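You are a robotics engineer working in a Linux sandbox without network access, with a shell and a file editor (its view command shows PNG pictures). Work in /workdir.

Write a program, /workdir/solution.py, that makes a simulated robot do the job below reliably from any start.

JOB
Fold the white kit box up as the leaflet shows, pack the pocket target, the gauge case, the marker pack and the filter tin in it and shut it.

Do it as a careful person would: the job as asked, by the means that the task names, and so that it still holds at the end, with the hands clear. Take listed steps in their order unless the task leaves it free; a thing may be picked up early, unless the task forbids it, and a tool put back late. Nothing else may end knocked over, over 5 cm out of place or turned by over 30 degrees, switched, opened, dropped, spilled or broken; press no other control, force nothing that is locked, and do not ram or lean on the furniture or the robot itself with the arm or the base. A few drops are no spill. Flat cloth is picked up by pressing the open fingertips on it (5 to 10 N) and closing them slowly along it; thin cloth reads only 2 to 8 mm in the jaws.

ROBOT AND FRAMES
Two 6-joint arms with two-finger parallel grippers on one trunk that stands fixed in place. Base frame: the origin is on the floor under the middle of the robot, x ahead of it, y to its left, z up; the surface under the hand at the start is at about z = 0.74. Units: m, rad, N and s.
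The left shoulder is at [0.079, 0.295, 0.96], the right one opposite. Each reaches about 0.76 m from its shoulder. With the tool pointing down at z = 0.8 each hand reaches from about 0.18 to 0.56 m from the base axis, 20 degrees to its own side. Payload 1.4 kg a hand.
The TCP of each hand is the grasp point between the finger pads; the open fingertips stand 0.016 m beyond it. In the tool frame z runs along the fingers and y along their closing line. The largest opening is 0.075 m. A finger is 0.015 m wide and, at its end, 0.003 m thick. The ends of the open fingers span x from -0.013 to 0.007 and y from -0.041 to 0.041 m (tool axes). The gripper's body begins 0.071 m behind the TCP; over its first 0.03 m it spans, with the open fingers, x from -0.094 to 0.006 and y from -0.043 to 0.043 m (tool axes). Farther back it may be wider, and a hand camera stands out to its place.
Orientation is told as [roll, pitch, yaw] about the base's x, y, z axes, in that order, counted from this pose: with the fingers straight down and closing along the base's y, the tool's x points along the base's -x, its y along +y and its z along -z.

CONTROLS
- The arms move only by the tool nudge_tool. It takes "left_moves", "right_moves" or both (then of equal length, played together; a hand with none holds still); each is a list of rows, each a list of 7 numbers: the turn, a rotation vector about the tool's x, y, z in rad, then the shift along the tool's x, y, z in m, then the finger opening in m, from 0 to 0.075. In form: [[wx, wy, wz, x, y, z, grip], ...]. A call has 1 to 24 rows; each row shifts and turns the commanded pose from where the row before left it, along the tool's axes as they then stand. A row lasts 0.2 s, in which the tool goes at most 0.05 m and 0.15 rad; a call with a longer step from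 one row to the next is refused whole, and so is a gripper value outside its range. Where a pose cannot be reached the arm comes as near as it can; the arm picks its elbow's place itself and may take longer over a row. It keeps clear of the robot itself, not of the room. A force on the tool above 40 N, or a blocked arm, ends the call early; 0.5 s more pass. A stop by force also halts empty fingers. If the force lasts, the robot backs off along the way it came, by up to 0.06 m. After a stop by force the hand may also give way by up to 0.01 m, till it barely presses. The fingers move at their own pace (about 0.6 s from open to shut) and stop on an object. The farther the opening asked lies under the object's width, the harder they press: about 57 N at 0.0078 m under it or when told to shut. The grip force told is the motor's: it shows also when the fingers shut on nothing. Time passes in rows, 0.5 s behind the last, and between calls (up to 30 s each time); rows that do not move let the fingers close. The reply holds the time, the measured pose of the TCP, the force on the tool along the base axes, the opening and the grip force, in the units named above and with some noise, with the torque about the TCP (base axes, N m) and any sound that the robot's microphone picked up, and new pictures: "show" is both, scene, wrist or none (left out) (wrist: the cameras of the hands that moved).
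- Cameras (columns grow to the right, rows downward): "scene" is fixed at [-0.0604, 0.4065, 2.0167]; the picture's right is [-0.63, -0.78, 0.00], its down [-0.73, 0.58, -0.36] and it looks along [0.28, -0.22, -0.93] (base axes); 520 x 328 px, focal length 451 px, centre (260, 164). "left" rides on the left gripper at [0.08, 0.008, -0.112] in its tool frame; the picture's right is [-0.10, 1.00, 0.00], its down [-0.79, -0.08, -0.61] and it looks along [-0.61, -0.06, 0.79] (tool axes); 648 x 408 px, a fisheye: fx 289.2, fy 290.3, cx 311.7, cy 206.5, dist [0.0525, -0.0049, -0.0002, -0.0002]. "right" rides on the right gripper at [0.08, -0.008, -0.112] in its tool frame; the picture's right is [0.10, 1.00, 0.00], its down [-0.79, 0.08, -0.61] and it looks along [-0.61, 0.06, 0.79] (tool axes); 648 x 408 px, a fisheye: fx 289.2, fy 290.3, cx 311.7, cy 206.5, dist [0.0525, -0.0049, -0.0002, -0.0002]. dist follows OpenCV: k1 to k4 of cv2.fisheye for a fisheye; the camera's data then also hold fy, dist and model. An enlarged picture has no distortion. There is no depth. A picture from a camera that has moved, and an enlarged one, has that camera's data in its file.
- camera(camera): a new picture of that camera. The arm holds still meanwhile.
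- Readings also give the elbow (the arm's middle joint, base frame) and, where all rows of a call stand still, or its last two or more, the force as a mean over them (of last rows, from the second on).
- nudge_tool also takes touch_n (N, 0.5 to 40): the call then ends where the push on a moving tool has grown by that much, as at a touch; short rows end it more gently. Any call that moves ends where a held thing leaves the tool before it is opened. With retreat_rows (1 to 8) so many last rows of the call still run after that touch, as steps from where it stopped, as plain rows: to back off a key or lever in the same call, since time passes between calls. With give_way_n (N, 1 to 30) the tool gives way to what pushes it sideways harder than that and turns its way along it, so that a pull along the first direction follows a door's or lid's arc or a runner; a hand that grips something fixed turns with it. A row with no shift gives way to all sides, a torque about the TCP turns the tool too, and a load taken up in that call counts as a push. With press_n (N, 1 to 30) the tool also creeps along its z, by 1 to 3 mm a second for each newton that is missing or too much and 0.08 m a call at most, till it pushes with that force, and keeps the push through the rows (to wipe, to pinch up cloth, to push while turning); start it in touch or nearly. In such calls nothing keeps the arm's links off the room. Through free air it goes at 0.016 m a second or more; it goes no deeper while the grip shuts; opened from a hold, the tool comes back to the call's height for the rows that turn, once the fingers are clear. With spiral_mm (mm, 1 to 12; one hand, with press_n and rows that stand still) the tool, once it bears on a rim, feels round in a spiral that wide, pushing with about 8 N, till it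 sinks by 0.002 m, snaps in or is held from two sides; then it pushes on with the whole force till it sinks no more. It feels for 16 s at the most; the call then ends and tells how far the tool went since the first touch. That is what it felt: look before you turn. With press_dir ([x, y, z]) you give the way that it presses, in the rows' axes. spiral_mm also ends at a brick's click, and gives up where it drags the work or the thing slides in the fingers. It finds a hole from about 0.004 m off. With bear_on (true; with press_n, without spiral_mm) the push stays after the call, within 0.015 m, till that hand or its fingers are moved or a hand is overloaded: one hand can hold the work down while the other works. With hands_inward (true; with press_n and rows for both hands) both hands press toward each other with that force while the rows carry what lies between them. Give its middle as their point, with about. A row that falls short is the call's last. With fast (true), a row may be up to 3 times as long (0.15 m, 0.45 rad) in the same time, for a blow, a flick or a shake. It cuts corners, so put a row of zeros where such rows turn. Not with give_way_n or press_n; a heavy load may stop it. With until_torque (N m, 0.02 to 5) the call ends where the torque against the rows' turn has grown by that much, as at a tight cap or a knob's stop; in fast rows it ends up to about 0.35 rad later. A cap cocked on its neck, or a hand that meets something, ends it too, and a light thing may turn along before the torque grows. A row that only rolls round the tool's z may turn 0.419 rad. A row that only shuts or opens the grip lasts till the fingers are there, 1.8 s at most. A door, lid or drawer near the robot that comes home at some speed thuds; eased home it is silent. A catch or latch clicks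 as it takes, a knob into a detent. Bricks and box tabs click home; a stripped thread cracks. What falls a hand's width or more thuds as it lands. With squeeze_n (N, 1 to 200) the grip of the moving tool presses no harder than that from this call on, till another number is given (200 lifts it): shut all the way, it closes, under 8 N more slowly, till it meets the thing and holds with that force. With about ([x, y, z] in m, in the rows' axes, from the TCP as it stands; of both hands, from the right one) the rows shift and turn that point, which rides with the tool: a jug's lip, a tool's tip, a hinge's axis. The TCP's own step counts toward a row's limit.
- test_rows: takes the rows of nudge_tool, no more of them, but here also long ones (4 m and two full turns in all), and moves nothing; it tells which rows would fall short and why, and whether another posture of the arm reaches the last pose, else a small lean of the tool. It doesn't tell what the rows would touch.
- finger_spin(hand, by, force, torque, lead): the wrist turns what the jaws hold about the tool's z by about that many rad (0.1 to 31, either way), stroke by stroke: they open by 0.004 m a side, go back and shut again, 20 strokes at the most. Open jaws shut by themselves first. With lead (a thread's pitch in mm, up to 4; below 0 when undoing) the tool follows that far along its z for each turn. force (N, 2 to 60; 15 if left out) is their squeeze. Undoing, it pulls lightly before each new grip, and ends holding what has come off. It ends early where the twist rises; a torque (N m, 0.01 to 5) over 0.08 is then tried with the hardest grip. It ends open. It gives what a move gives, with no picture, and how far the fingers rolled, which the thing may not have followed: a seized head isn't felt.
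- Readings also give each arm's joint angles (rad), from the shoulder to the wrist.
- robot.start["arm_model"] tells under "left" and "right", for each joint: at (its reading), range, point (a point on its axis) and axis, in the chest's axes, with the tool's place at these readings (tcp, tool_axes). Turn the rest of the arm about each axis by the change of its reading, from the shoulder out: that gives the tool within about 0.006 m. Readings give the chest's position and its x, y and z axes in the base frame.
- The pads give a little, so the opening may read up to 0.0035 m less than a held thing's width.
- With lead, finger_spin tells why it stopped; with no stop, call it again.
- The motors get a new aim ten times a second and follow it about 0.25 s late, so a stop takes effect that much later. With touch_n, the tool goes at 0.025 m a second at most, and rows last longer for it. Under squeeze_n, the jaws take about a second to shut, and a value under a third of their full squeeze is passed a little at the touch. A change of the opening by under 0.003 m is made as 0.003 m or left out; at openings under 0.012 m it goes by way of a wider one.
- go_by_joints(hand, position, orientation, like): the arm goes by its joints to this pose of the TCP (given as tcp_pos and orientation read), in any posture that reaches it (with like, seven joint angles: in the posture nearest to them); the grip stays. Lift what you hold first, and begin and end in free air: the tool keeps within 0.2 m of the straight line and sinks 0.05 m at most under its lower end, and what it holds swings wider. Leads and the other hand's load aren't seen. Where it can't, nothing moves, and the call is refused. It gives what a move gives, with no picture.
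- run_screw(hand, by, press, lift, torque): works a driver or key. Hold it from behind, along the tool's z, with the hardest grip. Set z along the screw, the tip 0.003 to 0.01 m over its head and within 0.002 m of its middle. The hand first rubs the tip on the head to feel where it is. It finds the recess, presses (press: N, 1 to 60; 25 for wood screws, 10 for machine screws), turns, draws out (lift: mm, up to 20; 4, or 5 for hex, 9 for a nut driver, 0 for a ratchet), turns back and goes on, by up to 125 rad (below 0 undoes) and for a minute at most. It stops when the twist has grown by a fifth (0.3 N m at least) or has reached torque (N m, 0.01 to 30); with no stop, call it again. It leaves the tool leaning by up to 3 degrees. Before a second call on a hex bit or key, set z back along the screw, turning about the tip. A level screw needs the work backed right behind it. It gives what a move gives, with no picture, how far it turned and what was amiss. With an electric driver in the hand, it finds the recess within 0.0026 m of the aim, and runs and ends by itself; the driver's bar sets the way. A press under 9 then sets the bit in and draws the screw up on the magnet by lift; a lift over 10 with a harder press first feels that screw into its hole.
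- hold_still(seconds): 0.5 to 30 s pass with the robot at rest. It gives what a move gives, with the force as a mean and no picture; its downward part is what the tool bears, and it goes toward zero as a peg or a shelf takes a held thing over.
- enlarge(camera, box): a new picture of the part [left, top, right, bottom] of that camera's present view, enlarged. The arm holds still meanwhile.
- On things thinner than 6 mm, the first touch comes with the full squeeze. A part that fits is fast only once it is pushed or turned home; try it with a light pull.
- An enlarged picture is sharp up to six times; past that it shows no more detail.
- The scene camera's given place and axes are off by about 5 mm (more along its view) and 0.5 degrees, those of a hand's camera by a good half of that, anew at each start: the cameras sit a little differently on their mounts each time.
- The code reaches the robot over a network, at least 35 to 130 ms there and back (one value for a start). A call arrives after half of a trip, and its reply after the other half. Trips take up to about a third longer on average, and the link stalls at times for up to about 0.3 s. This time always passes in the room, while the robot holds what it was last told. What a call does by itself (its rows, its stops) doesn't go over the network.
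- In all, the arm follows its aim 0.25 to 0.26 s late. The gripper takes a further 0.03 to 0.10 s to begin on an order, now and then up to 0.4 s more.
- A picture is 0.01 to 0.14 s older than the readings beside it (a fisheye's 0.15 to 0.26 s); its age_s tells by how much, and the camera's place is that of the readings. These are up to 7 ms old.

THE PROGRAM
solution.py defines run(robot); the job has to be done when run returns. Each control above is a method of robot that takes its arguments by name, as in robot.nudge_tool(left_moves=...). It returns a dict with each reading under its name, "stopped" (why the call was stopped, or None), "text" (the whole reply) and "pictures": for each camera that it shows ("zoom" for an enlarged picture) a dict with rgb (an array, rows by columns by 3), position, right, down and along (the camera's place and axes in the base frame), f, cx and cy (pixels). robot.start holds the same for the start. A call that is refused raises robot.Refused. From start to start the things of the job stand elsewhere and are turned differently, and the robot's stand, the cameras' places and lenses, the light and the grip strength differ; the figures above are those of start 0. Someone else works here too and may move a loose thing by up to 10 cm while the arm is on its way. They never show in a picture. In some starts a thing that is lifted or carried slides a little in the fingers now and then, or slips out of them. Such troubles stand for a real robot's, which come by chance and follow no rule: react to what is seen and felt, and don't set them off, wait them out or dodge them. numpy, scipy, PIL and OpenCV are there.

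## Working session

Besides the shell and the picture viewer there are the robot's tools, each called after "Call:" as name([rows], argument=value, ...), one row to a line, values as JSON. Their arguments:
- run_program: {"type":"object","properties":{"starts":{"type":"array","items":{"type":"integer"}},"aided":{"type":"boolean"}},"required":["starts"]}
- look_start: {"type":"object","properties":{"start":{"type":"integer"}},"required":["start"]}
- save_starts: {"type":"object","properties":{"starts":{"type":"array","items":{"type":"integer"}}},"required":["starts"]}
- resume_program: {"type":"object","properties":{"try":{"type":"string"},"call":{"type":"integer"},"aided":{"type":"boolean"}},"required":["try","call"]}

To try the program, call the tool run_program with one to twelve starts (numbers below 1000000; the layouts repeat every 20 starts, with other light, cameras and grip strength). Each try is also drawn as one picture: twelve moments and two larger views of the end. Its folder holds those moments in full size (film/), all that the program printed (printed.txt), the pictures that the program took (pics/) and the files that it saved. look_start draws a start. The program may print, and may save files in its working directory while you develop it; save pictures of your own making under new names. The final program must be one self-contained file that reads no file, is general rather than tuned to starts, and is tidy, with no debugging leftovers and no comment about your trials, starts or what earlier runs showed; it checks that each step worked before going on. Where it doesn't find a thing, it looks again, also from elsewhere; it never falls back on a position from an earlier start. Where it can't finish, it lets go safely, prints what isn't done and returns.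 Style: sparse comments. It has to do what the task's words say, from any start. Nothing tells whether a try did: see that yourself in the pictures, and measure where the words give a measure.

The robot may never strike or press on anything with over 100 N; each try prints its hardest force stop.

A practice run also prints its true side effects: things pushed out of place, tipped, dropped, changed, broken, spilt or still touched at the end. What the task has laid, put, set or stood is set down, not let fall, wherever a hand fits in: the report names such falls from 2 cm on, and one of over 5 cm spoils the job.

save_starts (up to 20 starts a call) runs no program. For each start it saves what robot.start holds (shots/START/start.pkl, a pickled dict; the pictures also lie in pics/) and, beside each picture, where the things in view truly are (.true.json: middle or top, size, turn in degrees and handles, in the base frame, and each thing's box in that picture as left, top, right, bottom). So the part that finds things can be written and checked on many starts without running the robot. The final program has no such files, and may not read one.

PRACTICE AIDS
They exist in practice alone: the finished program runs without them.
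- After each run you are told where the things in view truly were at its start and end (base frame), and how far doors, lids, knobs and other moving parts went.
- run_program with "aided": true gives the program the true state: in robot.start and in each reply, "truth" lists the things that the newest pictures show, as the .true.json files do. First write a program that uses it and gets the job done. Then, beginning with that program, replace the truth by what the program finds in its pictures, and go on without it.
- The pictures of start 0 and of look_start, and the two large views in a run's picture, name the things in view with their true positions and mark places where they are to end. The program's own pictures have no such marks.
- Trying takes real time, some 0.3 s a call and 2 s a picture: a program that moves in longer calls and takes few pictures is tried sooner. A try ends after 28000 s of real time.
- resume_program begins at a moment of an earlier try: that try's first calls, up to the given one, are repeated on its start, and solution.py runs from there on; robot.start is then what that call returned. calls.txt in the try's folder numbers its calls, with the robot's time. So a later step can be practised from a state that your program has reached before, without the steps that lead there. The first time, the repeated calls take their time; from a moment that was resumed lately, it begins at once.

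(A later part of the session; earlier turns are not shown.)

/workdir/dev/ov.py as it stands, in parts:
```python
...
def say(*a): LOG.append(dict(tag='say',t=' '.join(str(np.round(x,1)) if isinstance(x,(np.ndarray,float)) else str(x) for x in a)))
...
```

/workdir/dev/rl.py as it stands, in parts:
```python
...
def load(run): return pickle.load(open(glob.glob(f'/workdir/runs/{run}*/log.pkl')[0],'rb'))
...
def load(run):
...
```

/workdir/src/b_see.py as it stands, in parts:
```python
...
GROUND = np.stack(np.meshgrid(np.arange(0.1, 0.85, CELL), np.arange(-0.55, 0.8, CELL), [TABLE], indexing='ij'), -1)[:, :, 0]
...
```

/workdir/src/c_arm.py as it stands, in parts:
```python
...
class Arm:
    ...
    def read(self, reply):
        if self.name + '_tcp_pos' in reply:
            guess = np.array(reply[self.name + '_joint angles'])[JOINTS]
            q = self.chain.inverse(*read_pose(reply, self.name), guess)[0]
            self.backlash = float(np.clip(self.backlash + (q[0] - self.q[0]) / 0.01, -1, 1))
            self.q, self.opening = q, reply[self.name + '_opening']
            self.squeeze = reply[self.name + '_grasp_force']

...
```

```bash
cd /workdir/dev; python3 ft.py 118; for s in 128 129; do echo == $s; awk '/saved pack/{f=1} f' ../runs/118_start$s/say.txt | cut -c1-200; done
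```

```text
121 11/6/4/2/8/2/5/3 -44,37 37,39 -45,-27 50,-28 | 45:lever#3@-89,-7:blk 72:flatten#1@-76,-10:blk 108:lever#2@113,-10:F40 470:lower_lid#2@-2,-44:stopped in row 6: CHAOS [
122 10/6/4/2/8/3/8/3 -44,37 44,37 -44,-28 51,-28 | 87:lever#4@-91,-11:blk 115:flatten#1@-75,-11:blk 391:lift_lid#2@-1,64:F40 434:put#0@-40,-72:left 448:put#0@-28,-131:the fingers do not get do 461:put#0@-28,-132:the fingers do not get do 537:lower_lid#0@-0,-17:stopped in row 11: CHAOS 
123 7/6/4/2/15/2/5/3 -42,36 42,37 -44,-26 53,-27 | 523:tuck_flap#1@-0,-16:stopped in row 3: CHAOS [
125 13/6/4/2/7/3/5/3 -41,34 43,35 -46,-31 53,-31 | 43:take#1@129,-10:F40 403:lift_lid#2@0,62:F40 500:swing#1@-27,405:stopped in row 3: CHAOS [
128 9/6/5/2/11/1/2/5/3 -45,38 36,39 -50,-28 46,-28 | 49:flatten#1@-80,-11:blk 85:lever#2@108,-12:F40 96:lever#2@112,-12:F40 349:take#1@-109,230:F40 514:tuck_flap#9@1,-21:stopped in row 3: CHAOS [
129 9/6/5/2/10/2/7/3 -43,35 39,37 -49,-27 51,-26 | 453:put#0@-35,-297:left 529:tuck_flap#10@-3,-20:stopped in row 1: CHAOS [
130 10/6/4/2/11/3/1/5/3 -40,37 44,37 -46,-26 52,-28 | 114:flatten#1@-76,-7:blk 528:swing#1@-1,-150:stopped in row 1: CHAOS [
133 7/6/4/2/9/2/5/3 -40,37 41,37 -47,-28 53,-30 | 49:flatten#1@-73,-11:blk 442:swing#1@-1,-151:stopped in row 2: CHAOS [
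138 9/6/4/2/9/2/5/3 -41,35 39,42 -47,-31 51,-27 | 49:flatten#0@-60,-7:left 65:flatten#0@-58,-13:stopped in row 7 (left ha 472:swing#1@-0,-152:stopped in row 2: CHAOS [
139 9/6/15/2/9/2/5/3 -43,36 39,34 -47,-29 49,-31 | 33:lever#3@109,-14:F40 222:swing#1@11,-185:blk 240:take#0@13,-175:blk 255:take#0@14,-175:blk 269:swing#1@11,-182:blk 284:take#0@15,-174:blk 298:swing#1@12,-183:blk 315:take#0@12,-174:blk 332:take#0@14,-174:blk 349:take#0@15,-174:blk 364:take#0@14,-175:blk 480:lever#2@-103,233:F40 636:tuck_flap#0@0,-121:stopped in row 3: CHAOS [
== 128
== saved pack at call 489 t=1181
  490 view.swing R[-39 -46 219] e[-1 -1 -1] F[0 -0 0] w[0 0 0] o75.0/0   
  491 view.swing R[-25 -30 217] e[0 -0 -3] F[-0 -0 0] w[-0 0 -0] o75.0/0   
  492 view.swing R[-26 -30 217] e[-1 -0 -2] F[0 1 -2] w[-0 1 -0] o75.0/0   
look 492 shut.lid [391 67 -2]  6.0s ERR [-2 2 -0] top-6 inner+7 wingL+3
  493 press.swing   
  494 press.swing R[-4 -3 88] e[-2 0 -2] F[-0 -1 1] w[-0 0 0] o0.0/38   
  495 lower_lid.press R[-4 -10 3] e[-2 -7 -1] F[0 2 -9] w[-2 1 -1] o0.0/38   
  496 lower_lid.swing   
  497 lower_lid.swing L[-1 281 107] e[-1 2 -1] F[0 -1 -1] w[-0 0 0] o0.0/39   
  498 lid.lower_lid L[-1 254 84] e[-1 1 -2] F[0 -0 0] w[0 0 0] o0.0/39   
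  499 lid.lower_lid L[0 25 166] e[0 3 -3] F[-0 -1 -1] w[0 0 0] o0.0/39 lid=29  
  500 lid.lower_lid R[0 -149 85] e[0 1 0] F[-0 -1 1] w[-0 -0 -0] o0.0/38 gauge[428 107 753 -92 0] marke[342 43 752 -92 0]  
  501 lower_lid.swing   
  502 lower_lid.swing R[-1 -151 85] e[-1 -0 -1] F[-0 -0 0] w[0 0 -0] o0.0/38   
  503 lid.lower_lid L[1 -20 91] e[1 -4 1] F[-1 1 0] w[-1 -0 -0] o0.0/40 lid=70  
  504 lid.tuck_flap R[0 -120 83] e[0 0 -3] F[-0 -1 1] w[0 0 -0] o0.0/38   
  505 lid.tuck_flap L[1 -20 91] e[1 -4 1] F[-1 1 0] w[-1 -0 -0] o0.0/39 R[-1 -100 75] e[-1 -6 -7] F[-0 1 1] w[-1 0 -0] o0.0/38 flap=64  
  506 lid.tuck_flap L[1 -20 91] e[1 -4 1] F[-1 -0 -0] w[-1 -0 -0] o0.0/39 R[-2 -91 68] e[-3 -12 -14] F[-1 3 3] w[-3 1 -1] o0.0/38 flap=80  
  507 lid.tuck_flap L[1 -20 91] e[1 -4 1] F[-0 -1 -1] w[-1 -0 -0] o0.0/39 R[-2 -80 65] e[-5 -15 -20] F[-1 4 4] w[-4 1 -1] o0.0/38 flap=96  
  508 lid.tuck_flap L[1 -20 91] e[1 -4 2] F[-0 -1 -2] w[-1 -0 -0] o0.0/40 R[-3 -64 71] e[-7 -7 -19] F[-1 2 8] w[-3 1 -1] o0.0/38 flap=122  
  509 lid.tuck_flap L[0 -20 91] e[0 -4 2] F[-0 -1 -1] w[-1 -0 -0] o0.0/40 R[-3 -64 80] e[-9 -1 -12] F[0 3 3] w[-1 2 1] o0.0/38 flap=127  
  510 lid.tuck_flap L[0 -20 91] e[0 -4 2] F[-0 -1 -2] w[-1 -0 -0] o0.0/39 R[-3 -64 79] e[-12 4 -9] F[1 2 4] w[-0 2 1] o0.0/38   
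  511 lid.tuck_flap L[0 -20 91] e[0 -4 3] F[-0 -1 -2] w[-1 -0 -0] o0.0/40 R[-2 -66 80] e[-13 8 -5] F[1 2 3] w[1 2 2] o0.0/38 flap=123  
  512 lid.tuck_flap L[0 -20 90] e[0 -4 3] F[-0 -1 -1] w[-1 -0 -0] o0.0/39 R[1 -68 80] e[-12 10 -2] F[1 2 2] w[1 2 2] o0.0/38 flap=120  
  514 lid.tuck_flap L[1 -21 83] e[0 1 0] F[0 0 0] w[-0 0 0] o0.0/39 R[3 -75 68] e[-0 0 -0] F[0 0 0] w[-0 -0 0] o0.0/38 flap=100 lid=80  !! stopped in row 3: CHAOS
FAULT 514 shut stopped in row 3: CHAOS ['lid', 'tuck_flap', 'play', 'play']
  515 release.set_grip L[2 -22 83] e[1 -1 1] F[-0 0 0] w[-0 -0 0] o19.9/0 BOX[391 73 -2] pocke[348 110 751 -92 0] gauge[429 110 753 -92 0] marke[343 46 752 -92 0] flap=92  
  516 release.rise L[-12 -9 125] e[1 -1 1] F[-0 0 0] w[0 -0 -0] o19.9/0   
  517 park.swing   
  518 park.swing L[-108 449 261] e[-0 -0 1] F[0 0 -1] w[0 -0 0] o19.9/0   
  519 release.set_grip R[3 -77 67] e[-0 -1 -1] F[-0 0 0] w[-0 -0 -0] o19.9/0 BOX[392 81 -2] pocke[349 119 751 -93 0] gauge[430 118 753 -92 0] marke[343 54 752 -92 0] filte[439 52 752 -92 0] lid=78  
  520 release.rise R[-10 -101 121] e[-1 2 -1] F[-1 -2 2] w[0 -0 0] o19.9/0 flap=71  
  521 view.swing   
  522 view.swing R[-38 -47 217] e[0 -2 -2] F[-0 -0 3] w[-0 0 -0] o75.0/0 lid=46  
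  523 view.swing R[-23 -30 218] e[1 -0 -1] F[-0 0 -0] w[-0 -0 0] o75.0/0   
  524 view.swing R[-25 -30 217] e[-0 -1 -2] F[0 0 -1] w[-0 0 0] o75.0/0   
look 524 shut.lid [393 76 -3] back=46 lid=47 flap=72 3.8s ERR [-1 1 0] top-5 inner+6 back+8 sideL+3
  525 press.swing   
  526 press.swing R[-5 -2 90] e[-1 1 -0] F[-0 -0 0] w[-0 0 -0] o0.0/39   
  527 lower_lid.press R[-7 -9 4] e[-3 -6 -0] F[0 1 -9] w[-2 1 -1] o0.0/39 inner=93 top=86 back=47  
  528 lower_lid.swing   
  529 lower_lid.swing L[0 129 215] e[0 -1 -1] F[-1 1 1] w[-0 0 0] o0.0/40   
  530 lid.lower_lid L[1 98 188] e[1 -1 2] F[-0 1 0] w[-0 -0 0] o0.0/39 lid=53  
  531 lid.lower_lid L[-2 21 168] e[-2 -1 -1] F[0 -1 -1] w[-1 1 -0] o0.0/39 lid=58  
  532 lid.lower_lid R[-1 -150 84] e[-1 -0 -1] F[0 0 -0] w[-0 0 0] o0.0/40   
  533 lower_lid.swing   
  534 lower_lid.swing R[-0 -151 85] e[-0 -1 -1] F[-0 -0 1] w[-0 -0 -0] o0.0/39   
  535 lid.lower_lid L[-0 -18 91] e[-0 -2 0] F[-0 0 -1] w[-1 0 0] o0.0/39 BOX[402 62 0] pocke[357 100 751 -92 0] gauge[438 100 753 -91 0] marke[353 36 752 -91 0] filte[449 35 752 -91 0] lid=73 sideL=91
  536 lid.tuck_flap R[-1 -121 85] e[-1 -1 -1] F[-0 -0 1] w[-0 0 0] o0.0/39   
  537 lid.tuck_flap L[-0 -18 90] e[-0 -3 -0] F[-0 0 -0] w[-1 0 0] o0.0/39 R[-1 -95 80] e[-1 -1 -2] F[-0 1 1] w[-0 0 -0] o0.0/39 flap=90  
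  538 lid.tuck_flap L[-0 -19 90] e[-0 -3 -0] F[-1 -0 0] w[-1 0 0] o0.0/40 R[-0 -81 80] e[-1 2 1] F[-0 2 0] w[1 0 0] o0.0/39 flap=115  
  539 lid.tuck_flap L[-1 -19 90] e[-1 -3 -0] F[-1 -1 0] w[-1 0 0] o0.0/40 R[-0 -73 78] e[-1 5 4] F[0 3 0] w[1 -0 0] o0.0/40 flap=129  
  540 lid.tuck_flap L[-1 -19 90] e[-1 -3 -1] F[-1 -1 0] w[-1 0 0] o0.0/39 R[0 -71 75] e[-1 4 3] F[0 4 -0] w[1 0 0] o0.0/39 BOX[402 64 -1] pocke[358 102 751 -92 0] marke[353 38 752 -92 0]  
  541 lid.tuck_flap L[-1 -21 84] e[-1 -2 0] F[-0 -1 -1] w[-1 0 -0] o0.0/39 R[-1 -73 62] e[-2 5 2] F[0 4 -1] w[1 0 1] o0.0/40 BOX[402 66 -1] pocke[358 105 751 -92 0] gauge[439 104 753 -92 0] marke[352 
  542 lid.tuck_flap L[-1 -23 78] e[-1 -2 2] F[0 -2 -3] w[-1 0 -0] o0.0/39 R[-2 -75 53] e[-4 5 2] F[0 4 -0] w[1 0 1] o0.0/39 flap=120 lid=81  
  543 lid.tuck_flap L[-1 -25 68] e[-1 -2 4] F[1 -2 -6] w[-1 0 -0] o0.0/39 R[-3 -81 50] e[-6 2 -1] F[0 3 2] w[0 0 1] o0.0/40 flap=117 lid=85 back=87  
  544 lid.tuck_flap R[0 -125 75] e[0 0 -0] F[-0 0 -0] w[-0 -0 0] o0.0/39 lid=89 flap=90  
  545 lid.tuck_flap L[-7 -20 51] e[-7 3 -7] F[-1 1 -1] w[1 1 0] o0.0/39 lid=95 flap=85  
  546 lid.tuck_flap L[-7 -21 51] e[-7 3 -2] F[1 -0 -7] w[1 1 0] o0.0/39 lid=93 flap=87 back=89  
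  547 lid.rise L[-7 -22 52] e[0 -1 1] F[0 0 -4] w[-1 0 -0] o0.0/39   
  548 lid.rise L[-38 7 121] e[-0 0 -1] F[0 -0 -0] w[0 0 -0] o0.0/39   
  549 park.swing   
  550 park.swing L[-117 438 259] e[-3 -1 -1] F[0 -0 1] w[-0 0 -0] o0.0/39   
  551 view.swing R[-42 -53 257] e[1 1 -2] F[0 0 -1] w[-0 0 0] o75.0/0   
  552 view.swing R[-43 -55 259] e[0 -1 -0] F[-0 0 0] w[-0 0 0] o75.0/0   
  553 view.swing R[-45 -53 257] e[-1 1 -2] F[0 0 -1] w[-0 1 0] o75.0/0   
look 553 shut.lid [403 62 -2] back=87 lid=94 flap=68 4.5s ERR [-1 2 0] top-4 inner+5 back-3 flap-18 wingR+4 wingL+4
  554 park.swing   
  555 park.swing L[-120 455 259] e[-2 0 -1] F[0 -0 1] w[-0 0 -0] o0.0/39   
  556 park.swing   
  557 park.swing R[-113 -316 190] e[-0 -0 -0] F[-0 0 0] w[0 -0 0] o75.0/0   
== saved shut at call 557 t=1315
END ok bearR=89 back=90 sideR=90 wingR=91 lid=93 bearL=90 wingL=92 sideL=91 fearR=90 flap=87 front=89 top=85 fearL=90 inner=94
== 129
== saved pack at call 503 t=1250
  504 view.swing R[-41 -45 225] e[-1 1 -1] F[0 -0 1] w[0 0 0] o75.0/0   
  505 view.swing R[-26 -31 224] e[0 -1 -3] F[-0 -0 -0] w[-0 -0 -0] o75.0/0   
  506 view.swing R[-28 -29 224] e[-2 1 -2] F[0 0 -0] w[-0 1 0] o75.0/0   
look 506 shut.lid [386 71 -0]  4.3s ERR [3 1 -1] inner+3 wingL+3
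  507 press.swing   
  508 press.swing R[-1 -2 91] e[-1 1 1] F[-0 -0 -0] w[0 -0 0] o0.0/41   
  509 lower_lid.press R[-3 -8 4] e[-3 -5 -1] F[0 -0 -7] w[-3 1 -1] o0.0/42   
  510 lower_lid.swing BOX[394 66 0]  
  511 lower_lid.swing L[1 275 114] e[1 -0 -1] F[-1 1 1] w[0 0 -0] o0.0/42   
  512 lid.lower_lid L[-0 249 91] e[-0 1 -2] F[-0 0 0] w[0 -0 -0] o0.0/42   
  513 lid.lower_lid L[-2 25 166] e[-2 2 -3] F[-0 -1 0] w[1 1 0] o0.0/42 lid=29 back=90  
  514 lid.lower_lid R[-1 -150 83] e[-1 0 -2] F[0 1 -1] w[0 0 0] o0.0/42 marke[345 39 752 -91 0] filte[445 38 752 -91 0]  
  515 lower_lid.swing   
  516 lower_lid.swing R[-1 -151 84] e[-1 -1 -2] F[-0 -0 0] w[-0 0 -0] o0.0/42   
  517 lid.lower_lid L[-1 -16 89] e[-1 -0 -1] F[0 -0 -1] w[-0 0 0] o0.0/42 lid=70  
  518 lid.tuck_flap R[1 -120 85] e[1 -0 -1] F[-0 -1 1] w[-0 0 -0] o0.0/42   
  519 lid.tuck_flap L[-1 -17 89] e[-1 -1 -2] F[-0 0 -0] w[-0 0 0] o0.0/41 R[-1 -100 75] e[-1 -6 -7] F[-1 1 2] w[-1 0 -0] o0.0/42 flap=65  
  520 lid.tuck_flap L[-1 -16 91] e[-1 -1 -0] F[0 -2 -2] w[-0 0 0] o0.0/42 R[-1 -78 80] e[-2 1 -2] F[-0 2 2] w[-0 0 0] o0.0/42 flap=88 lid=75  
  521 lid.tuck_flap L[-1 -18 90] e[-1 -2 -1] F[-0 -1 -1] w[-0 0 0] o0.0/41 R[2 -70 80] e[0 6 3] F[-0 3 1] w[1 -0 0] o0.0/41 flap=104  
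  522 lid.tuck_flap L[-1 -18 90] e[-1 -2 -1] F[-0 -1 -1] w[-0 0 -0] o0.0/42 R[2 -67 79] e[2 8 5] F[-0 3 1] w[2 -1 0] o0.0/41 flap=110  
  523 lid.tuck_flap L[-2 -18 90] e[-2 -2 -1] F[-0 -1 -0] w[-0 0 -0] o0.0/42 R[2 -67 79] e[3 11 8] F[-0 3 1] w[2 -1 1] o0.0/41   
  524 lid.tuck_flap L[-2 -18 90] e[-2 -3 -1] F[-1 -1 -0] w[-0 0 -0] o0.0/42 R[1 -68 78] e[4 14 10] F[-0 2 -0] w[3 -1 1] o0.0/41   
  525 lid.tuck_flap L[-2 -18 90] e[-2 -3 -1] F[-1 -1 -0] w[-0 0 -0] o0.0/42 R[-0 -69 76] e[4 15 11] F[0 3 -1] w[3 -1 1] o0.0/42 flap=106  
  526 lid.tuck_flap L[-2 -20 83] e[-2 -2 -1] F[-0 -1 -1] w[-0 0 -0] o0.0/42 R[-3 -72 64] e[1 16 11] F[0 2 -1] w[3 -1 2] o0.0/41 flap=102 lid=79  
  527 lid.tuck_flap L[-3 -21 82] e[-3 -2 -2] F[-1 -0 0] w[-0 0 -0] o0.0/42 R[-3 -73 61] e[-1 15 9] F[-0 2 1] w[3 -1 2] o0.0/41 flap=100  
  529 lid.tuck_flap L[-3 -20 82] e[0 0 0] F[0 0 0] w[-0 -0 0] o0.0/41 R[-2 -75 60] e[-1 1 -0] F[0 0 0] w[-0 -0 0] o0.0/42 flap=97  !! stopped in row 1: CHAOS
FAULT 529 shut stopped in row 1: CHAOS ['lid', 'tuck_flap', 'play', 'play']
  530 release.set_grip L[-3 -20 82] e[0 -0 0] F[-0 0 0] w[-0 -0 0] o20.0/0 lid=81  
  531 release.rise L[-17 -7 125] e[1 -1 1] F[-0 -0 -1] w[-0 -0 -0] o20.0/0 flap=95  
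  532 park.swing   
  533 park.swing L[-87 448 257] e[1 -0 -3] F[-0 -0 1] w[-0 0 0] o20.0/0   
  534 release.set_grip R[-2 -78 58] e[-1 -2 -2] F[0 1 -1] w[-1 0 -0] o19.8/0 BOX[393 72 -1] pocke[352 106 751 -92 0] gauge[433 108 753 -92 0] marke[345 47 752 -91 0] filte[445 44 752 -91 0]  
  535 release.rise R[-19 -110 121] e[-1 1 -1] F[-0 -0 1] w[-0 0 -0] o20.0/0 flap=62  
  536 view.swing   
  537 view.swing R[-39 -47 223] e[0 -2 -3] F[-0 -0 1] w[-0 0 -0] o75.0/0 lid=46  
  538 view.swing R[-26 -31 224] e[0 -1 -2] F[0 0 -0] w[-0 0 -0] o75.0/0   
  539 view.swing R[-28 -29 224] e[-2 1 -2] F[0 0 -1] w[-0 1 0] o75.0/0   
look 539 shut.lid [387 77 -1] back=45 lid=48 flap=62 6.2s ERR [3 0 -1] back-46
  540 press.swing   
  541 press.swing R[5 -2 94] e[1 1 4] F[0 1 -1] w[0 -0 0] o0.0/40   
  542 lower_lid.press R[4 -9 3] e[-0 -6 -1] F[-0 0 -7] w[-2 0 -1] o0.0/39 back=47  
  543 lower_lid.swing   
  544 lower_lid.swing L[2 130 216] e[2 1 -0] F[1 -1 -1] w[-0 0 0] o0.0/42   
  545 lid.lower_lid L[1 100 185] e[1 1 -1] F[-0 0 0] w[0 0 0] o0.0/42 lid=49  
  546 lid.lower_lid L[-0 21 170] e[-0 -1 1] F[0 -1 -1] w[-1 0 -0] o0.0/41 lid=58 back=67  
  547 lid.lower_lid R[-0 -149 85] e[-0 1 0] F[1 1 -1] w[0 0 0] o0.0/40 gauge[433 106 753 -92 0] marke[345 45 752 -91 0] filte[444 42 752 -91 0]  
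  548 lower_lid.swing   
  549 lower_lid.swing R[0 -151 85] e[0 -1 -1] F[0 1 -1] w[0 0 -0] o0.0/40   
  550 lid.lower_lid L[5 -21 93] e[5 -5 3] F[-1 1 -1] w[-1 -1 -0] o0.0/41 BOX[406 47 -1] pocke[364 81 751 -91 0] gauge[445 84 753 -91 0] marke[357 21 752 -91 0] filte[457 20 752 -90 0] lid=71 wingR=95 
  551 lid.tuck_flap R[0 -121 85] e[0 -1 -1] F[-0 -1 1] w[-0 0 -0] o0.0/40   
  552 lid.tuck_flap L[5 -21 93] e[5 -6 3] F[-1 1 1] w[-1 -1 0] o0.0/42 R[-1 -103 73] e[-1 -9 -9] F[-1 1 3] w[-2 0 -1] o0.0/40 flap=84  
  553 lid.tuck_flap L[5 -22 92] e[5 -6 4] F[-1 -0 -1] w[-1 -1 -0] o0.0/42 R[-2 -89 68] e[-2 -13 -15] F[-1 3 5] w[-3 1 -1] o0.0/40 flap=104  
  554 lid.tuck_flap L[5 -22 92] e[5 -6 5] F[-1 -1 -1] w[-1 -1 0] o0.0/42 R[-3 -77 70] e[-5 -12 -16] F[-1 4 4] w[-3 1 -1] o0.0/40 flap=124  
  555 lid.tuck_flap L[5 -22 92] e[5 -6 6] F[-0 -1 -2] w[-1 -1 0] o0.0/42 R[-4 -77 70] e[-8 -18 -18] F[0 7 2] w[-4 2 -1] o0.0/40   
  556 lid.tuck_flap L[5 -22 92] e[5 -6 7] F[-0 -2 -2] w[-1 -1 0] o0.0/42 R[-4 -77 70] e[-11 -22 -20] F[1 8 1] w[-5 3 -1] o0.0/39 flap=122  
  557 lid.tuck_flap L[5 -21 92] e[5 -5 8] F[-0 -2 -2] w[-1 -1 0] o0.0/42 R[-4 -77 70] e[-15 -27 -23] F[1 9 0] w[-6 4 -1] o0.0/40   
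  558 lid.tuck_flap L[5 -21 92] e[5 -5 9] F[0 -3 -3] w[-1 -1 0] o0.0/41 R[-5 -77 69] e[-19 -32 -26] F[2 10 -0] w[-6 5 -1] o0.0/40 flap=120  
  559 lid.tuck_flap L[7 -18 91] e[7 -2 9] F[1 -5 -6] w[-1 -1 1] o0.0/42 R[-2 -74 69] e[-20 -33 -29] F[2 9 1] w[-7 5 -1] o0.0/39 BOX[409 52 -1] pocke[367 87 751 -92 0] gauge[448 89 753 -91 0] marke[360
  560 lid.tuck_flap L[9 -17 88] e[9 1 14] F[3 -7 -10] w[-1 -2 1] o0.0/42 R[-1 -74 62] e[-20 -33 -28] F[2 10 1] w[-7 5 -0] o0.0/40 BOX[411 54 -1] pocke[369 90 751 -92 0] gauge[450 91 753 -92 0] marke[3
  561 lid.tuck_flap L[10 -19 80] e[10 1 17] F[3 -8 -11] w[-1 -2 1] o0.0/42 R[-1 -76 51] e[-21 -35 -29] F[2 11 -1] w[-7 5 -0] o0.0/39 gauge[452 92 753 -92 0] lid=77 flap=112  
  562 lid.tuck_flap L[11 -22 64] e[11 1 13] F[2 -6 -12] w[-1 -2 1] o0.0/41 R[0 -83 49] e[-20 -40 -33] F[1 10 2] w[-9 5 -1] o0.0/39 BOX[413 56 -1] flap=108 lid=86 back=87  
  563 lid.tuck_flap R[-2 -124 74] e[-2 1 -1] F[-0 -1 2] w[-0 -0 0] o0.0/40 BOX[410 52 -2] pocke[368 88 751 -93 0] gauge[450 88 753 -92 0] marke[360 27 752 -92 0] filte[461 24 752 -92 0] lid=94 top=82 
  564 lid.tuck_flap L[-3 -18 50] e[-3 5 -8] F[-1 0 -3] w[1 1 1] o0.0/42   
  565 lid.tuck_flap L[-4 -18 48] e[-4 5 -4] F[0 -0 -6] w[1 1 1] o0.0/42   
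  566 lid.rise L[-3 -19 50] e[1 -1 2] F[1 -1 -6] w[-0 -0 -0] o0.0/42 flap=87 back=89  
  567 lid.rise L[-36 9 121] e[-1 -1 -1] F[-1 1 1] w[-0 -0 -0] o0.0/42 flap=85 back=88  
  568 park.swing   
  569 park.swing L[-95 442 256] e[1 1 -4] F[-0 -0 2] w[-0 0 -0] o0.0/42   
  570 view.swing R[-43 -53 260] e[2 2 -4] F[-0 -0 1] w[-0 0 -0] o75.0/0   
  571 view.swing R[-45 -55 262] e[0 -1 -2] F[-0 -0 0] w[-0 -0 -0] o75.0/0   
  572 view.swing R[-47 -55 262] e[-2 -0 -2] F[0 0 -0] w[-0 1 0] o75.0/0   
look 572 shut.lid [404 56 -2] back=86 lid=96 flap=68 4.7s ERR [3 1 -1] flap-18 wingR+4
  573 park.swing   
  574 park.swing L[-120 460 257] e[-0 1 -3] F[0 -0 2] w[-0 0 -0] o0.0/42   
  575 park.swing   
  576 park.swing R[-113 -310 190] e[0 0 0] F[-0 0 -0] w[-0 -0 0] o75.0/0   
== saved shut at call 576 t=1396
END ok bearR=89 sideR=90 back=88 wingR=95 fearR=90 lid=94 front=90 top=82 bearL=90 sideL=92 flap=85 inner=97 fearL=90 wingL=93
```

```bash
cd /workdir/dev; awk '/saved ears/{f=1} /saved front_wall/{f=0} f' ../runs/118_start139/say.txt | grep -v "view.swing" | cut -c1-230 | head -75
```

```text
== saved ears at call 193 t=509
look 196 front_wall.front [388 322 180]  3.5s ERR [2 -1 0] 
  197 lever.swing   
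  198 lever.swing L[14 -152 71] e[-1 1 -2] F[0 -0 0] w[-0 0 -0] o74.6/0   
  199 pinch.lever L[14 -155 7] e[-1 1 1] F[0 -0 -1] w[0 0 0] o74.6/0   
  200 pinch.lever L[16 -151 -2] e[1 5 -4] F[0 3 -21] w[1 -0 -0] o74.5/0   
  201 pinch.lever L[14 -149 -1] e[-1 4 -3] F[-0 3 -20] w[1 1 -0] o69.1/16   
  202 pinch.lever L[16 -145 15] e[1 0 -5] F[-0 6 -17] w[1 0 -1] o54.5/6 BOX[391 330 -180]t2 inner=33 top=13 front=2 fearL=85  
  203 pinch.lever L[13 -155 16] e[-3 -10 0] F[0 7 -9] w[-2 1 0] o41.6/6 flap=2 inner=29 top=9 fearL=71  
  204 pinch.lever L[13 -160 23] e[-3 -10 5] F[0 3 -3] w[-3 0 0] o64.3/0 inner=11 top=0  
  205 pinch.lever L[18 -148 88] e[2 2 -0] F[-0 -0 1] w[0 -0 -0] o64.6/0 flap=0 fearL=73  
look 208 front_wall.front [389 322 180] inner=9 4.6s ERR [2 -1 0] fearL+16
  209 lever.swing   
  210 lever.swing L[17 -152 71] e[2 0 -1] F[-0 0 3] w[-0 0 -0] o74.6/0   
  211 pinch.lever L[17 -155 5] e[2 1 -1] F[-0 0 2] w[0 -0 -0] o74.6/0   
  212 pinch.lever L[18 -151 -2] e[3 5 -4] F[-0 3 -20] w[0 -0 -0] o74.5/0 front=0  
  213 pinch.lever L[16 -149 -0] e[1 3 -2] F[-0 3 -21] w[0 0 0] o67.0/17   
  214 pinch.lever L[18 -145 12] e[3 2 -4] F[-0 5 -17] w[1 0 0] o57.2/10 inner=37 top=12  
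  215 pinch.lever L[15 -155 13] e[-3 -9 1] F[-0 6 -7] w[-2 1 1] o44.9/5 inner=32  
  216 pinch.lever L[15 -160 19] e[-3 -10 5] F[-0 3 -1] w[-2 1 -0] o66.8/0 inner=14 top=0  
  217 pinch.lever L[18 -149 83] e[0 1 -1] F[-0 0 1] w[0 -0 0] o67.0/0   
look 220 front_wall.front [388 322 180] inner=12 4.0s ERR [2 -1 0] fearL+16
  221 take.swing   
  222 take.swing L[11 -185 61] e[-0 1 0] F[0 0 0] w[-0 -0 -0] o36.0/0   !! stopped in row 9 (left hand): the arm was blocked; the commanded pose is now the measured one
FAULT 222 front_wall stopped in row 9 (left hand): the arm was blocked; the commanded pose is now the measured one ['front', 'pinch', 'take', 'swing']
  223 release.set_grip L[11 -185 61] e[-1 1 0] F[-0 -0 1] w[-0 0 -0] o56.0/0 R[4 317 5] e[2 1 -0] F[-1 -0 -10] w[0 -1 -0] o0.0/42   
  224 release.rise L[37 -185 120] e[1 4 -2] F[-1 -1 4] w[0 -1 -0] o56.0/0 R[4 317 5] e[2 1 -0] F[-1 -0 -10] w[0 -1 -0] o0.0/42   
  225 park.swing   
  226 park.swing L[40 -187 132] e[-0 1 0] F[0 0 0] w[-0 -0 -0] o56.0/0 R[2 315 9] e[0 -1 4] F[-1 -1 -11] w[-0 -0 -0] o0.0/42   !! stopped in row 3 (left hand): the arm was blocked; the commanded pose is now the measured one
  227 release.rise L[88 -162 174] e[0 2 -1] F[-0 -0 1] w[0 -0 -0] o56.0/0 R[4 316 5] e[2 -1 -0] F[-0 0 -9] w[0 -0 -0] o0.0/42   
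  228 park.swing   
  229 park.swing L[88 -198 258] e[-0 0 -2] F[0 0 1] w[0 -0 0] o56.0/0 R[4 316 5] e[2 -1 -0] F[-0 0 -9] w[0 -0 -0] o0.0/42   
  230 release.rise R[3 315 8] e[-1 -1 3] F[-0 -0 -6] w[-0 0 -0] o0.0/42   
  231 release.rise R[41 352 119] e[1 3 -3] F[0 0 2] w[0 -0 -0] o0.0/42   
  232 press.swing   
  233 press.swing R[-0 315 92] e[-0 -1 -1] F[0 0 1] w[-0 0 0] o0.0/42   
  234 hold.press R[5 317 5] e[5 1 -0] F[-1 -0 -9] w[1 -1 0] o0.0/42   
look 237 front_wall.front [388 322 180]  3.6s ERR [2 -1 0] fearL+17
  238 take.swing   
  239 take.swing L[14 -177 73] e[-1 18 18] F[-2 -4 4] w[1 -1 -2] o36.0/0   
  240 pinch.take L[13 -175 68] e[-0 0 0] F[0 0 0] w[-0 -0 -0] o36.0/0   !! stopped in row 2 (left hand): the arm was blocked (forearm on something outside); the commanded pose is now the measured one
FAULT 240 front_wall stopped in row 2 (left hand): the arm was blocked (forearm on something outside); the commanded pose is now the measured one ['front', 'pinch', 'take', 'line']
  241 release.set_grip L[13 -175 68] e[-1 0 -0] F[0 0 -0] w[0 0 -0] o56.0/0 R[4 317 5] e[4 0 -0] F[-0 0 -9] w[0 -0 0] o0.0/42   
  242 release.rise L[38 -175 119] e[1 5 -3] F[-1 -2 5] w[1 -1 -1] o56.0/0 R[4 316 5] e[4 0 -0] F[-0 0 -8] w[0 -0 0] o0.0/42   
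  243 park.swing   
  244 park.swing L[87 -197 258] e[-1 1 -2] F[0 -0 1] w[0 -0 -0] o56.0/0 R[4 317 5] e[4 0 -0] F[-0 0 -8] w[0 -0 0] o0.0/42   
  245 release.rise R[4 315 8] e[-0 -1 3] F[0 0 -4] w[-0 0 0] o0.0/42   
  246 release.rise R[41 352 119] e[2 2 -3] F[0 0 1] w[1 -1 -0] o0.0/42   
  247 press.swing   
  248 press.swing R[0 315 91] e[0 -1 -2] F[0 1 1] w[-0 -0 0] o0.0/42   
  249 hold.press R[4 316 6] e[4 -0 0] F[-1 0 -9] w[0 -1 0] o0.0/42   
look 252 front_wall.front [388 322 180]  2.5s ERR [1 -1 0] fearL+17
  253 take.swing   
  254 take.swing L[14 -176 73] e[-1 19 17] F[-1 -4 3] w[1 -1 -2] o36.0/0   
  255 pinch.take L[14 -175 72] e[-0 0 0] F[0 0 0] w[-0 -0 -0] o36.0/0   !! stopped in row 2 (left hand): the arm was blocked; the commanded pose is now the measured one
FAULT 255 front_wall stopped in row 2 (left hand): the arm was blocked; the commanded pose is now the measured one ['front', 'pinch', 'take', 'line']
  256 release.set_grip L[14 -175 71] e[-1 0 -0] F[0 -0 0] w[-0 0 -0] o56.0/0 R[3 315 5] e[3 -1 -0] F[-0 0 -8] w[0 -0 -0] o0.0/42   
  257 release.rise L[37 -175 117] e[-1 4 -5] F[-1 -1 4] w[0 -0 -1] o56.0/0 R[3 315 5] e[3 -1 -0] F[-0 0 -8] w[0 -0 -0] o0.0/42   
  258 park.swing   
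  259 park.swing L[88 -197 259] e[0 2 -1] F[0 0 1] w[-0 -0 0] o56.0/0 R[3 315 5] e[3 -1 -0] F[-0 0 -8] w[0 -0 -0] o0.0/42   
  260 release.rise R[2 315 8] e[-1 -0 3] F[0 0 -4] w[-0 0 -0] o0.0/42   
  261 release.rise R[41 351 116] e[2 3 -6] F[0 0 2] w[1 -1 -0] o0.0/42   
  262 press.swing   
  263 press.swing R[1 315 91] e[1 -1 -2] F[0 1 1] w[-0 0 -0] o0.0/42   
  264 hold.press R[5 317 5] e[5 1 -0] F[-1 0 -9] w[0 -1 -0] o0.0/42   
look 267 front_wall.front [388 322 180]  2.4s ERR [2 -1 0] fearL+17
  268 take.swing   
  269 take.swing L[11 -182 61] e[-0 1 0] F[0 0 0] w[-0 -0 -0] o36.0/0   !! stopped in row 9 (left hand): the arm was blocked; the commanded pose is now the measured one
FAULT 269 front_wall stopped in row 9 (left hand): the arm was blocked; the commanded pose is now the measured one ['front', 'pinch', 'take', 'swing']
  270 release.set_grip L[11 -182 61] e[-0 1 0] F[0 0 -1] w[0 -0 -0] o56.0/0 R[5 316 5] e[5 -0 -0] F[-0 0 -8] w[0 -1 -0] o0.0/42   
  271 release.rise L[37 -183 122] e[2 5 -0] F[-0 -1 -0] w[1 -1 -1] o56.0/0 R[5 316 5] e[5 -0 -0] F[-1 0 -8] w[0 -1 -0] o0.0/43   
  272 park.swing   
  273 park.swing L[88 -197 259] e[0 1 -1] F[0 0 1] w[0 0 -0] o56.0/0 R[5 316 5] e[5 -0 -0] F[-1 0 -8] w[0 -1 -0] o0.0/43   
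  274 release.rise R[4 315 8] e[-1 -1 3] F[-0 0 -5] w[-0 0 -0] o0.0/42   
  275 release.rise R[42 352 119] e[1 3 -3] F[-0 -0 1] w[1 -1 -0] o0.0/42   
```

View /workdir/runs/118_start139/film.png

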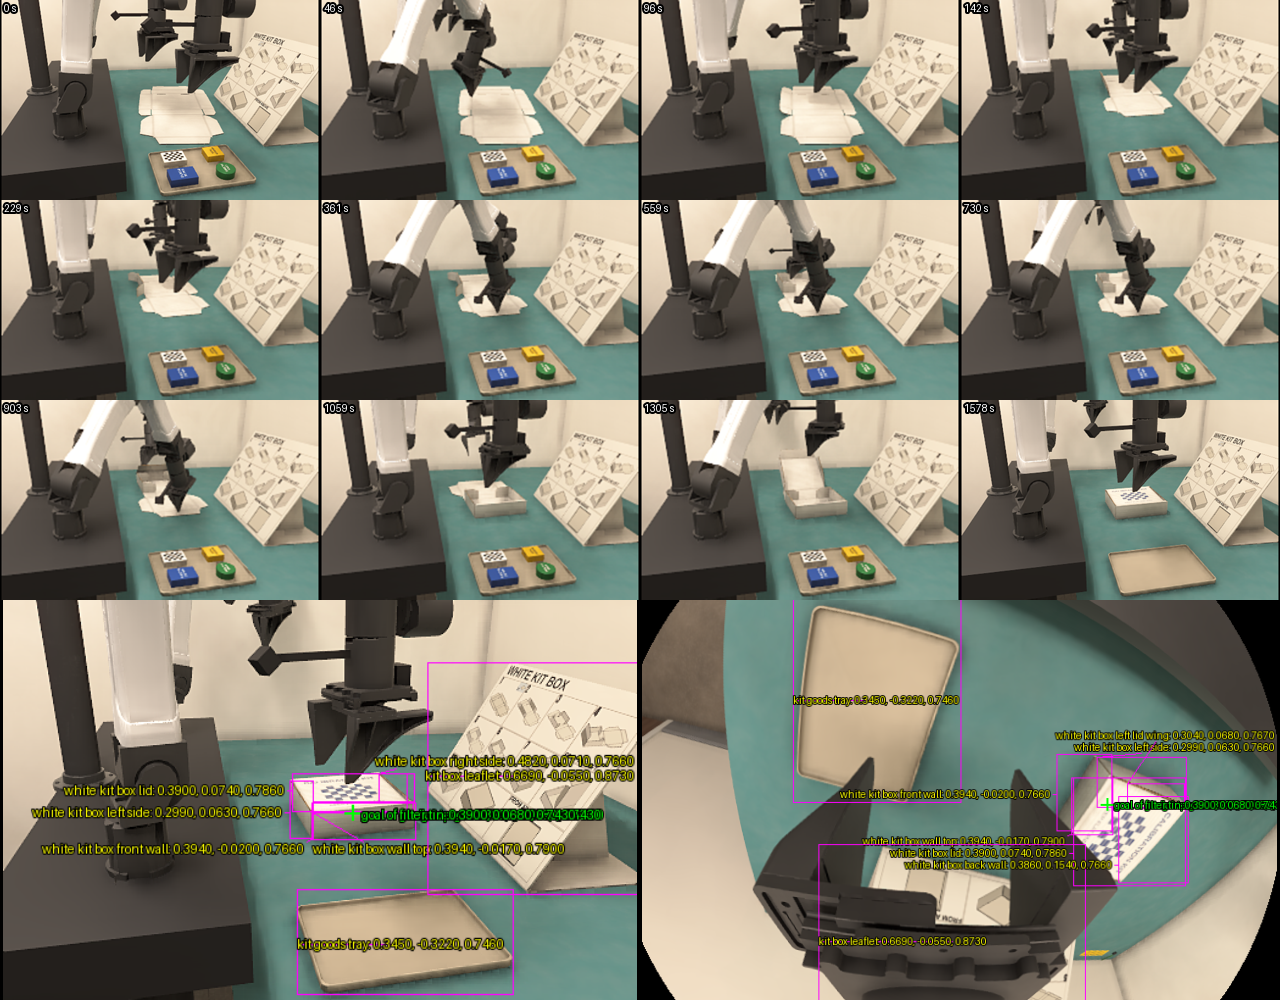

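```bash
cd /workdir; grep -h -o "the arm was blocked[^;]*" runs/11[5-8]*/say.txt | sort | uniq -c; grep -l "on something outside" runs/1*/say.txt; ls runs/118_start139 runs/118_start139/film; sed -n 238,242p runs/118_start139/calls.txt | cut -c1-300
```

```text
     27 the arm was blocked
      6 the arm was blocked (forearm on something outside)
     56 the arm was blocked (hand on something outside)
      1 the arm was blocked (hand on the robot's body)
runs/101_start13/say.txt
runs/103_start22/say.txt
runs/104_start50/say.txt
runs/106_start72/say.txt
runs/106_start80/say.txt
runs/106_start82/say.txt
runs/106_start86/say.txt
runs/106_start90/say.txt
runs/106_start99/say.txt
runs/107_start101/say.txt
runs/107_start104/say.txt
runs/107_start107/say.txt
runs/107_start108/say.txt
runs/107_start111/say.txt
runs/107_start113/say.txt
runs/107_start114/say.txt
runs/107_start115/say.txt
runs/109_start120/say.txt
runs/109_start122/say.txt
runs/109_start124/say.txt
runs/109_start126/say.txt
runs/109_start129/say.txt
runs/109_start130/say.txt
runs/109_start131/say.txt
runs/109_start133/say.txt
runs/109_start134/say.txt
runs/109_start135/say.txt
runs/115_start140/say.txt
runs/115_start141/say.txt
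runs/115_start147/say.txt
runs/115_start148/say.txt
runs/115_start152/say.txt
runs/115_start158/say.txt
runs/115_start164/say.txt
runs/115_start166/say.txt
runs/117_start147/say.txt
runs/117_start171/say.txt
runs/117_start173/say.txt
runs/117_start174/say.txt
runs/117_start176/say.txt
runs/117_start182/say.txt
runs/117_start184/say.txt
runs/117_start186/say.txt
runs/117_start192/say.txt
runs/118_start121/say.txt
runs/118_start122/say.txt
runs/118_start128/say.txt
runs/118_start130/say.txt
runs/118_start133/say.txt
runs/118_start139/say.txt
runs/118_start139:
calls.txt
film
film.png
log.pkl
pics
printed.txt
say.txt
solution.py
state_back_wall.pkl
state_ears.pkl
state_front_wall.pkl
state_lid_creases.pkl
state_pack.pkl
state_shut.pkl
state_sides.pkl
state_survey.pkl
state_turn_round.pkl

runs/118_start139/film:
00_0s.png
01_46s.png
02_96s.png
03_142s.png
04_229s.png
05_361s.png
06_559s.png
07_730s.png
08_903s.png
09_1059s.png
10_1305s.png
11_1578s.png
238 610.5 s go_by_joints
239 612.9 s nudge_tool
240 613.8 s nudge_tool
241 614.9 s nudge_tool
242 616.1 s nudge_tool
```

```bash
cd /workdir; ls runs/118_start139/pics | head -30; python3 - <<'E'
import cv2,glob,numpy as np
P=sorted(glob.glob('/workdir/runs/118_start139/pics/*.png'))
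sc=[p for p in P if 'scene' in p][0]
L=[p for p in P if 'left' in p]
ims=[cv2.resize(cv2.imread(sc),(648,408))]+[cv2.imread(p) for p in L[9:12]]
cv2.imwrite('/tmp/v1.png',np.vstack([np.hstack(ims[:2]),np.hstack(ims[2:])]))
print(L[9:12])
E
```

```text
000_left.json
000_left.png
000_right.json
000_right.png
000_scene.json
000_scene.png
003_left.json
003_left.png
004_left.json
004_left.png
006_left.json
006_left.png
007_left.json
007_left.png
009_left.json
009_left.png
011_left.json
011_left.png
012_left.json
012_left.png
014_left.json
014_left.png
016_left.json
016_left.png
018_left.json
018_left.png
019_left.json
019_left.png
020_right.json
020_right.png
['/workdir/runs/118_start139/pics/016_left.png', '/workdir/runs/118_start139/pics/018_left.png', '/workdir/runs/118_start139/pics/019_left.png']
```

View /tmp/v1.png

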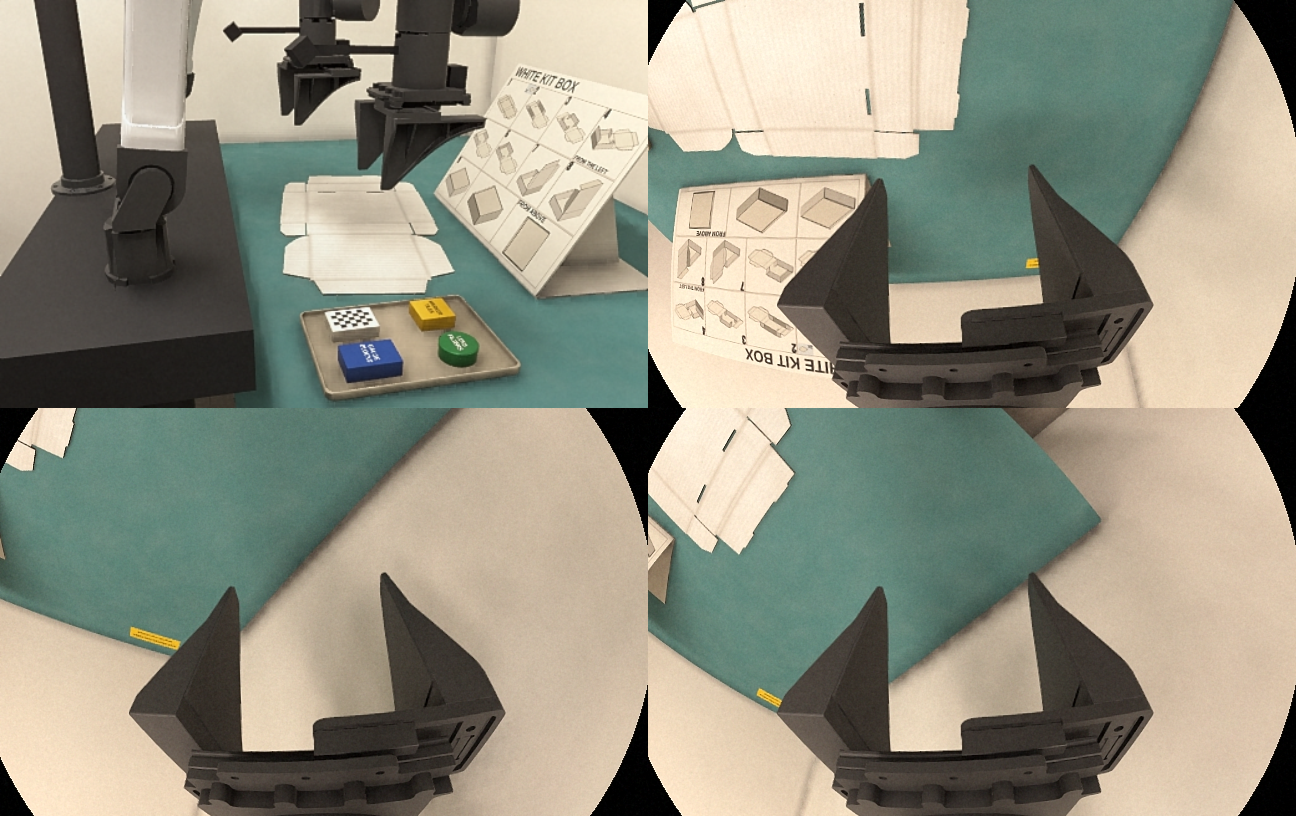

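```bash
cd /workdir/dev; cat > w6.py <<'E'
from rl import *
import re
rows=[]
for d in sorted(glob.glob('/workdir/runs/11[578]_*')):
    L=pickle.load(open(d+'/log.pkl','rb')); m=[e for e in L if e['tag']=='map'][-1]; room=m['room']; x,y=GROUND[:,0,0],GROUND[0,:,1]
    ends=[y[np.flatnonzero(room[i]>0).max()] for i in np.flatnonzero((x>0.25)&(x<0.56))[::15]]
    n=int(d.split('start')[-1]); say=open(d+'/say.txt').read()
    blk=[(l.split()[1],re.search(r'L\[[^]]*\]',l)[0] if 'L[' in l else '',re.search(r'blocked( \((\w+) on)?',l)[2]) for l in say.split('\n') if '!!' in l and 'blocked' in l and 'flatten' not in l]
    rows.append((n%20,n,np.round(ends,3),np.round(m['box'],2),blk[:4]))
for r in sorted(rows,key=lambda r:r[:2]): print(*r)
E
python3 w6.py
```

```text
0 140 [0.8 0.8 0.8 0.8 0.8] [  0.35   0.3  175.03] []
1 121 [0.8 0.8 0.8 0.8 0.8] [  0.4    0.32 176.72] [('pinch.lever', 'L[-89 -7 9]', 'hand')]
1 141 [0.8 0.8 0.8 0.8 0.8] [  0.4    0.32 176.74] []
2 122 [0.8 0.8 0.8 0.8 0.8] [  0.52   0.29 193.38] [('pinch.lever', 'L[-91 -11 16]', 'hand')]
2 182 [0.8 0.8 0.8 0.8 0.8] [  0.52   0.29 193.36] [('pinch.lever', 'L[-102 -9 23]', 'hand')]
3 123 [0.8  0.77 0.76 0.76 0.75] [  0.46   0.2  180.9 ] []
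3 143 [0.8  0.77 0.76 0.76 0.75] [  0.46   0.2  180.96] []
4 164 [0.8  0.77 0.76 0.76 0.75] [  0.49   0.23 173.1 ] [('pinch.lever', 'L[-83 -11 13]', 'hand'), ('release.rise', 'L[-102 232 6]', 'hand')]
4 184 [0.8  0.77 0.76 0.76 0.75] [  0.49   0.23 172.91] [('pinch.lever', 'L[-85 -10 12]', 'hand')]
5 125 [0.8 0.8 0.8 0.8 0.8] [  0.51   0.27 164.36] []
5 145 [0.8 0.8 0.8 0.8 0.8] [  0.51   0.26 164.26] []
6 166 [0.8  0.77 0.76 0.76 0.75] [  0.52   0.22 140.3 ] []
6 186 [0.8  0.77 0.76 0.76 0.74] [  0.53   0.22 140.34] []
7 147 [0.8 0.8 0.8 0.8 0.8] [  0.39   0.33 157.37] []
7 147 [0.8 0.8 0.8 0.8 0.8] [  0.39   0.33 157.04] [('pinch.lever', 'L[-88 -10 12]', 'hand')]
8 128 [0.8  0.8  0.8  0.8  0.78] [  0.4    0.27 194.  ] []
8 148 [0.8 0.8 0.8 0.8 0.8] [  0.4    0.27 194.11] []
9 129 [0.77 0.76 0.76 0.75 0.74] [  0.4    0.22 189.65] []
9 169 [0.77 0.76 0.76 0.75 0.74] [  0.4    0.22 189.6 ] []
10 130 [0.8  0.67 0.66 0.66 0.65] [  0.43   0.12 169.81] []
10 170 [0.8  0.67 0.66 0.66 0.65] [  0.43   0.12 169.82] [('take.swing', 'L[15 -193 56]', None)]
11 171 [0.8  0.71 0.71 0.7  0.7 ] [  0.44   0.2  169.23] []
12 152 [0.71 0.7  0.69 0.69 0.69] [  0.35   0.17 172.52] [('pinch.take', 'L[119 233 45]', 'forearm')]
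12 192 [0.71 0.7  0.69 0.69 0.69] [  0.35   0.17 172.52] [('pinch.take', 'L[131 228 28]', 'forearm')]
13 133 [0.72 0.71 0.71 0.71 0.7 ] [  0.4    0.18 175.99] []
13 173 [0.72 0.71 0.71 0.7  0.7 ] [  0.4    0.18 175.97] []
14 174 [0.72 0.72 0.71 0.71 0.7 ] [  0.42   0.17 173.99] []
15 175 [0.8  0.72 0.71 0.71 0.7 ] [  0.45   0.16 169.04] []
16 176 [0.72 0.71 0.71 0.7  0.7 ] [  0.46   0.17 169.31] [('pinch.lever', 'L[99 230 17]', 'hand')]
17 177 [0.67 0.67 0.66 0.66 0.65] [  0.38   0.13 198.48] [('take.swing', 'L[15 -193 55]', None)]
18 138 [0.77 0.76 0.76 0.75 0.74] [  0.35   0.23 177.17] []
18 158 [0.77 0.76 0.76 0.75 0.74] [  0.35   0.23 177.12] [('pinch.lever', 'L[94 233 19]', 'hand')]
19 139 [0.66 0.65 0.65 0.64 0.64] [  0.4    0.12 169.06] [('take.swing', 'L[11 -185 61]', None), ('park.swing', 'L[40 -187 132]', None), ('pinch.take', 'L[13 -175 68]', 'forearm'), ('pinch.take', 'L[14 -175 72]', None)]
19 159 [0.66 0.65 0.65 0.64 0.64] [  0.4    0.12 168.83] []
```

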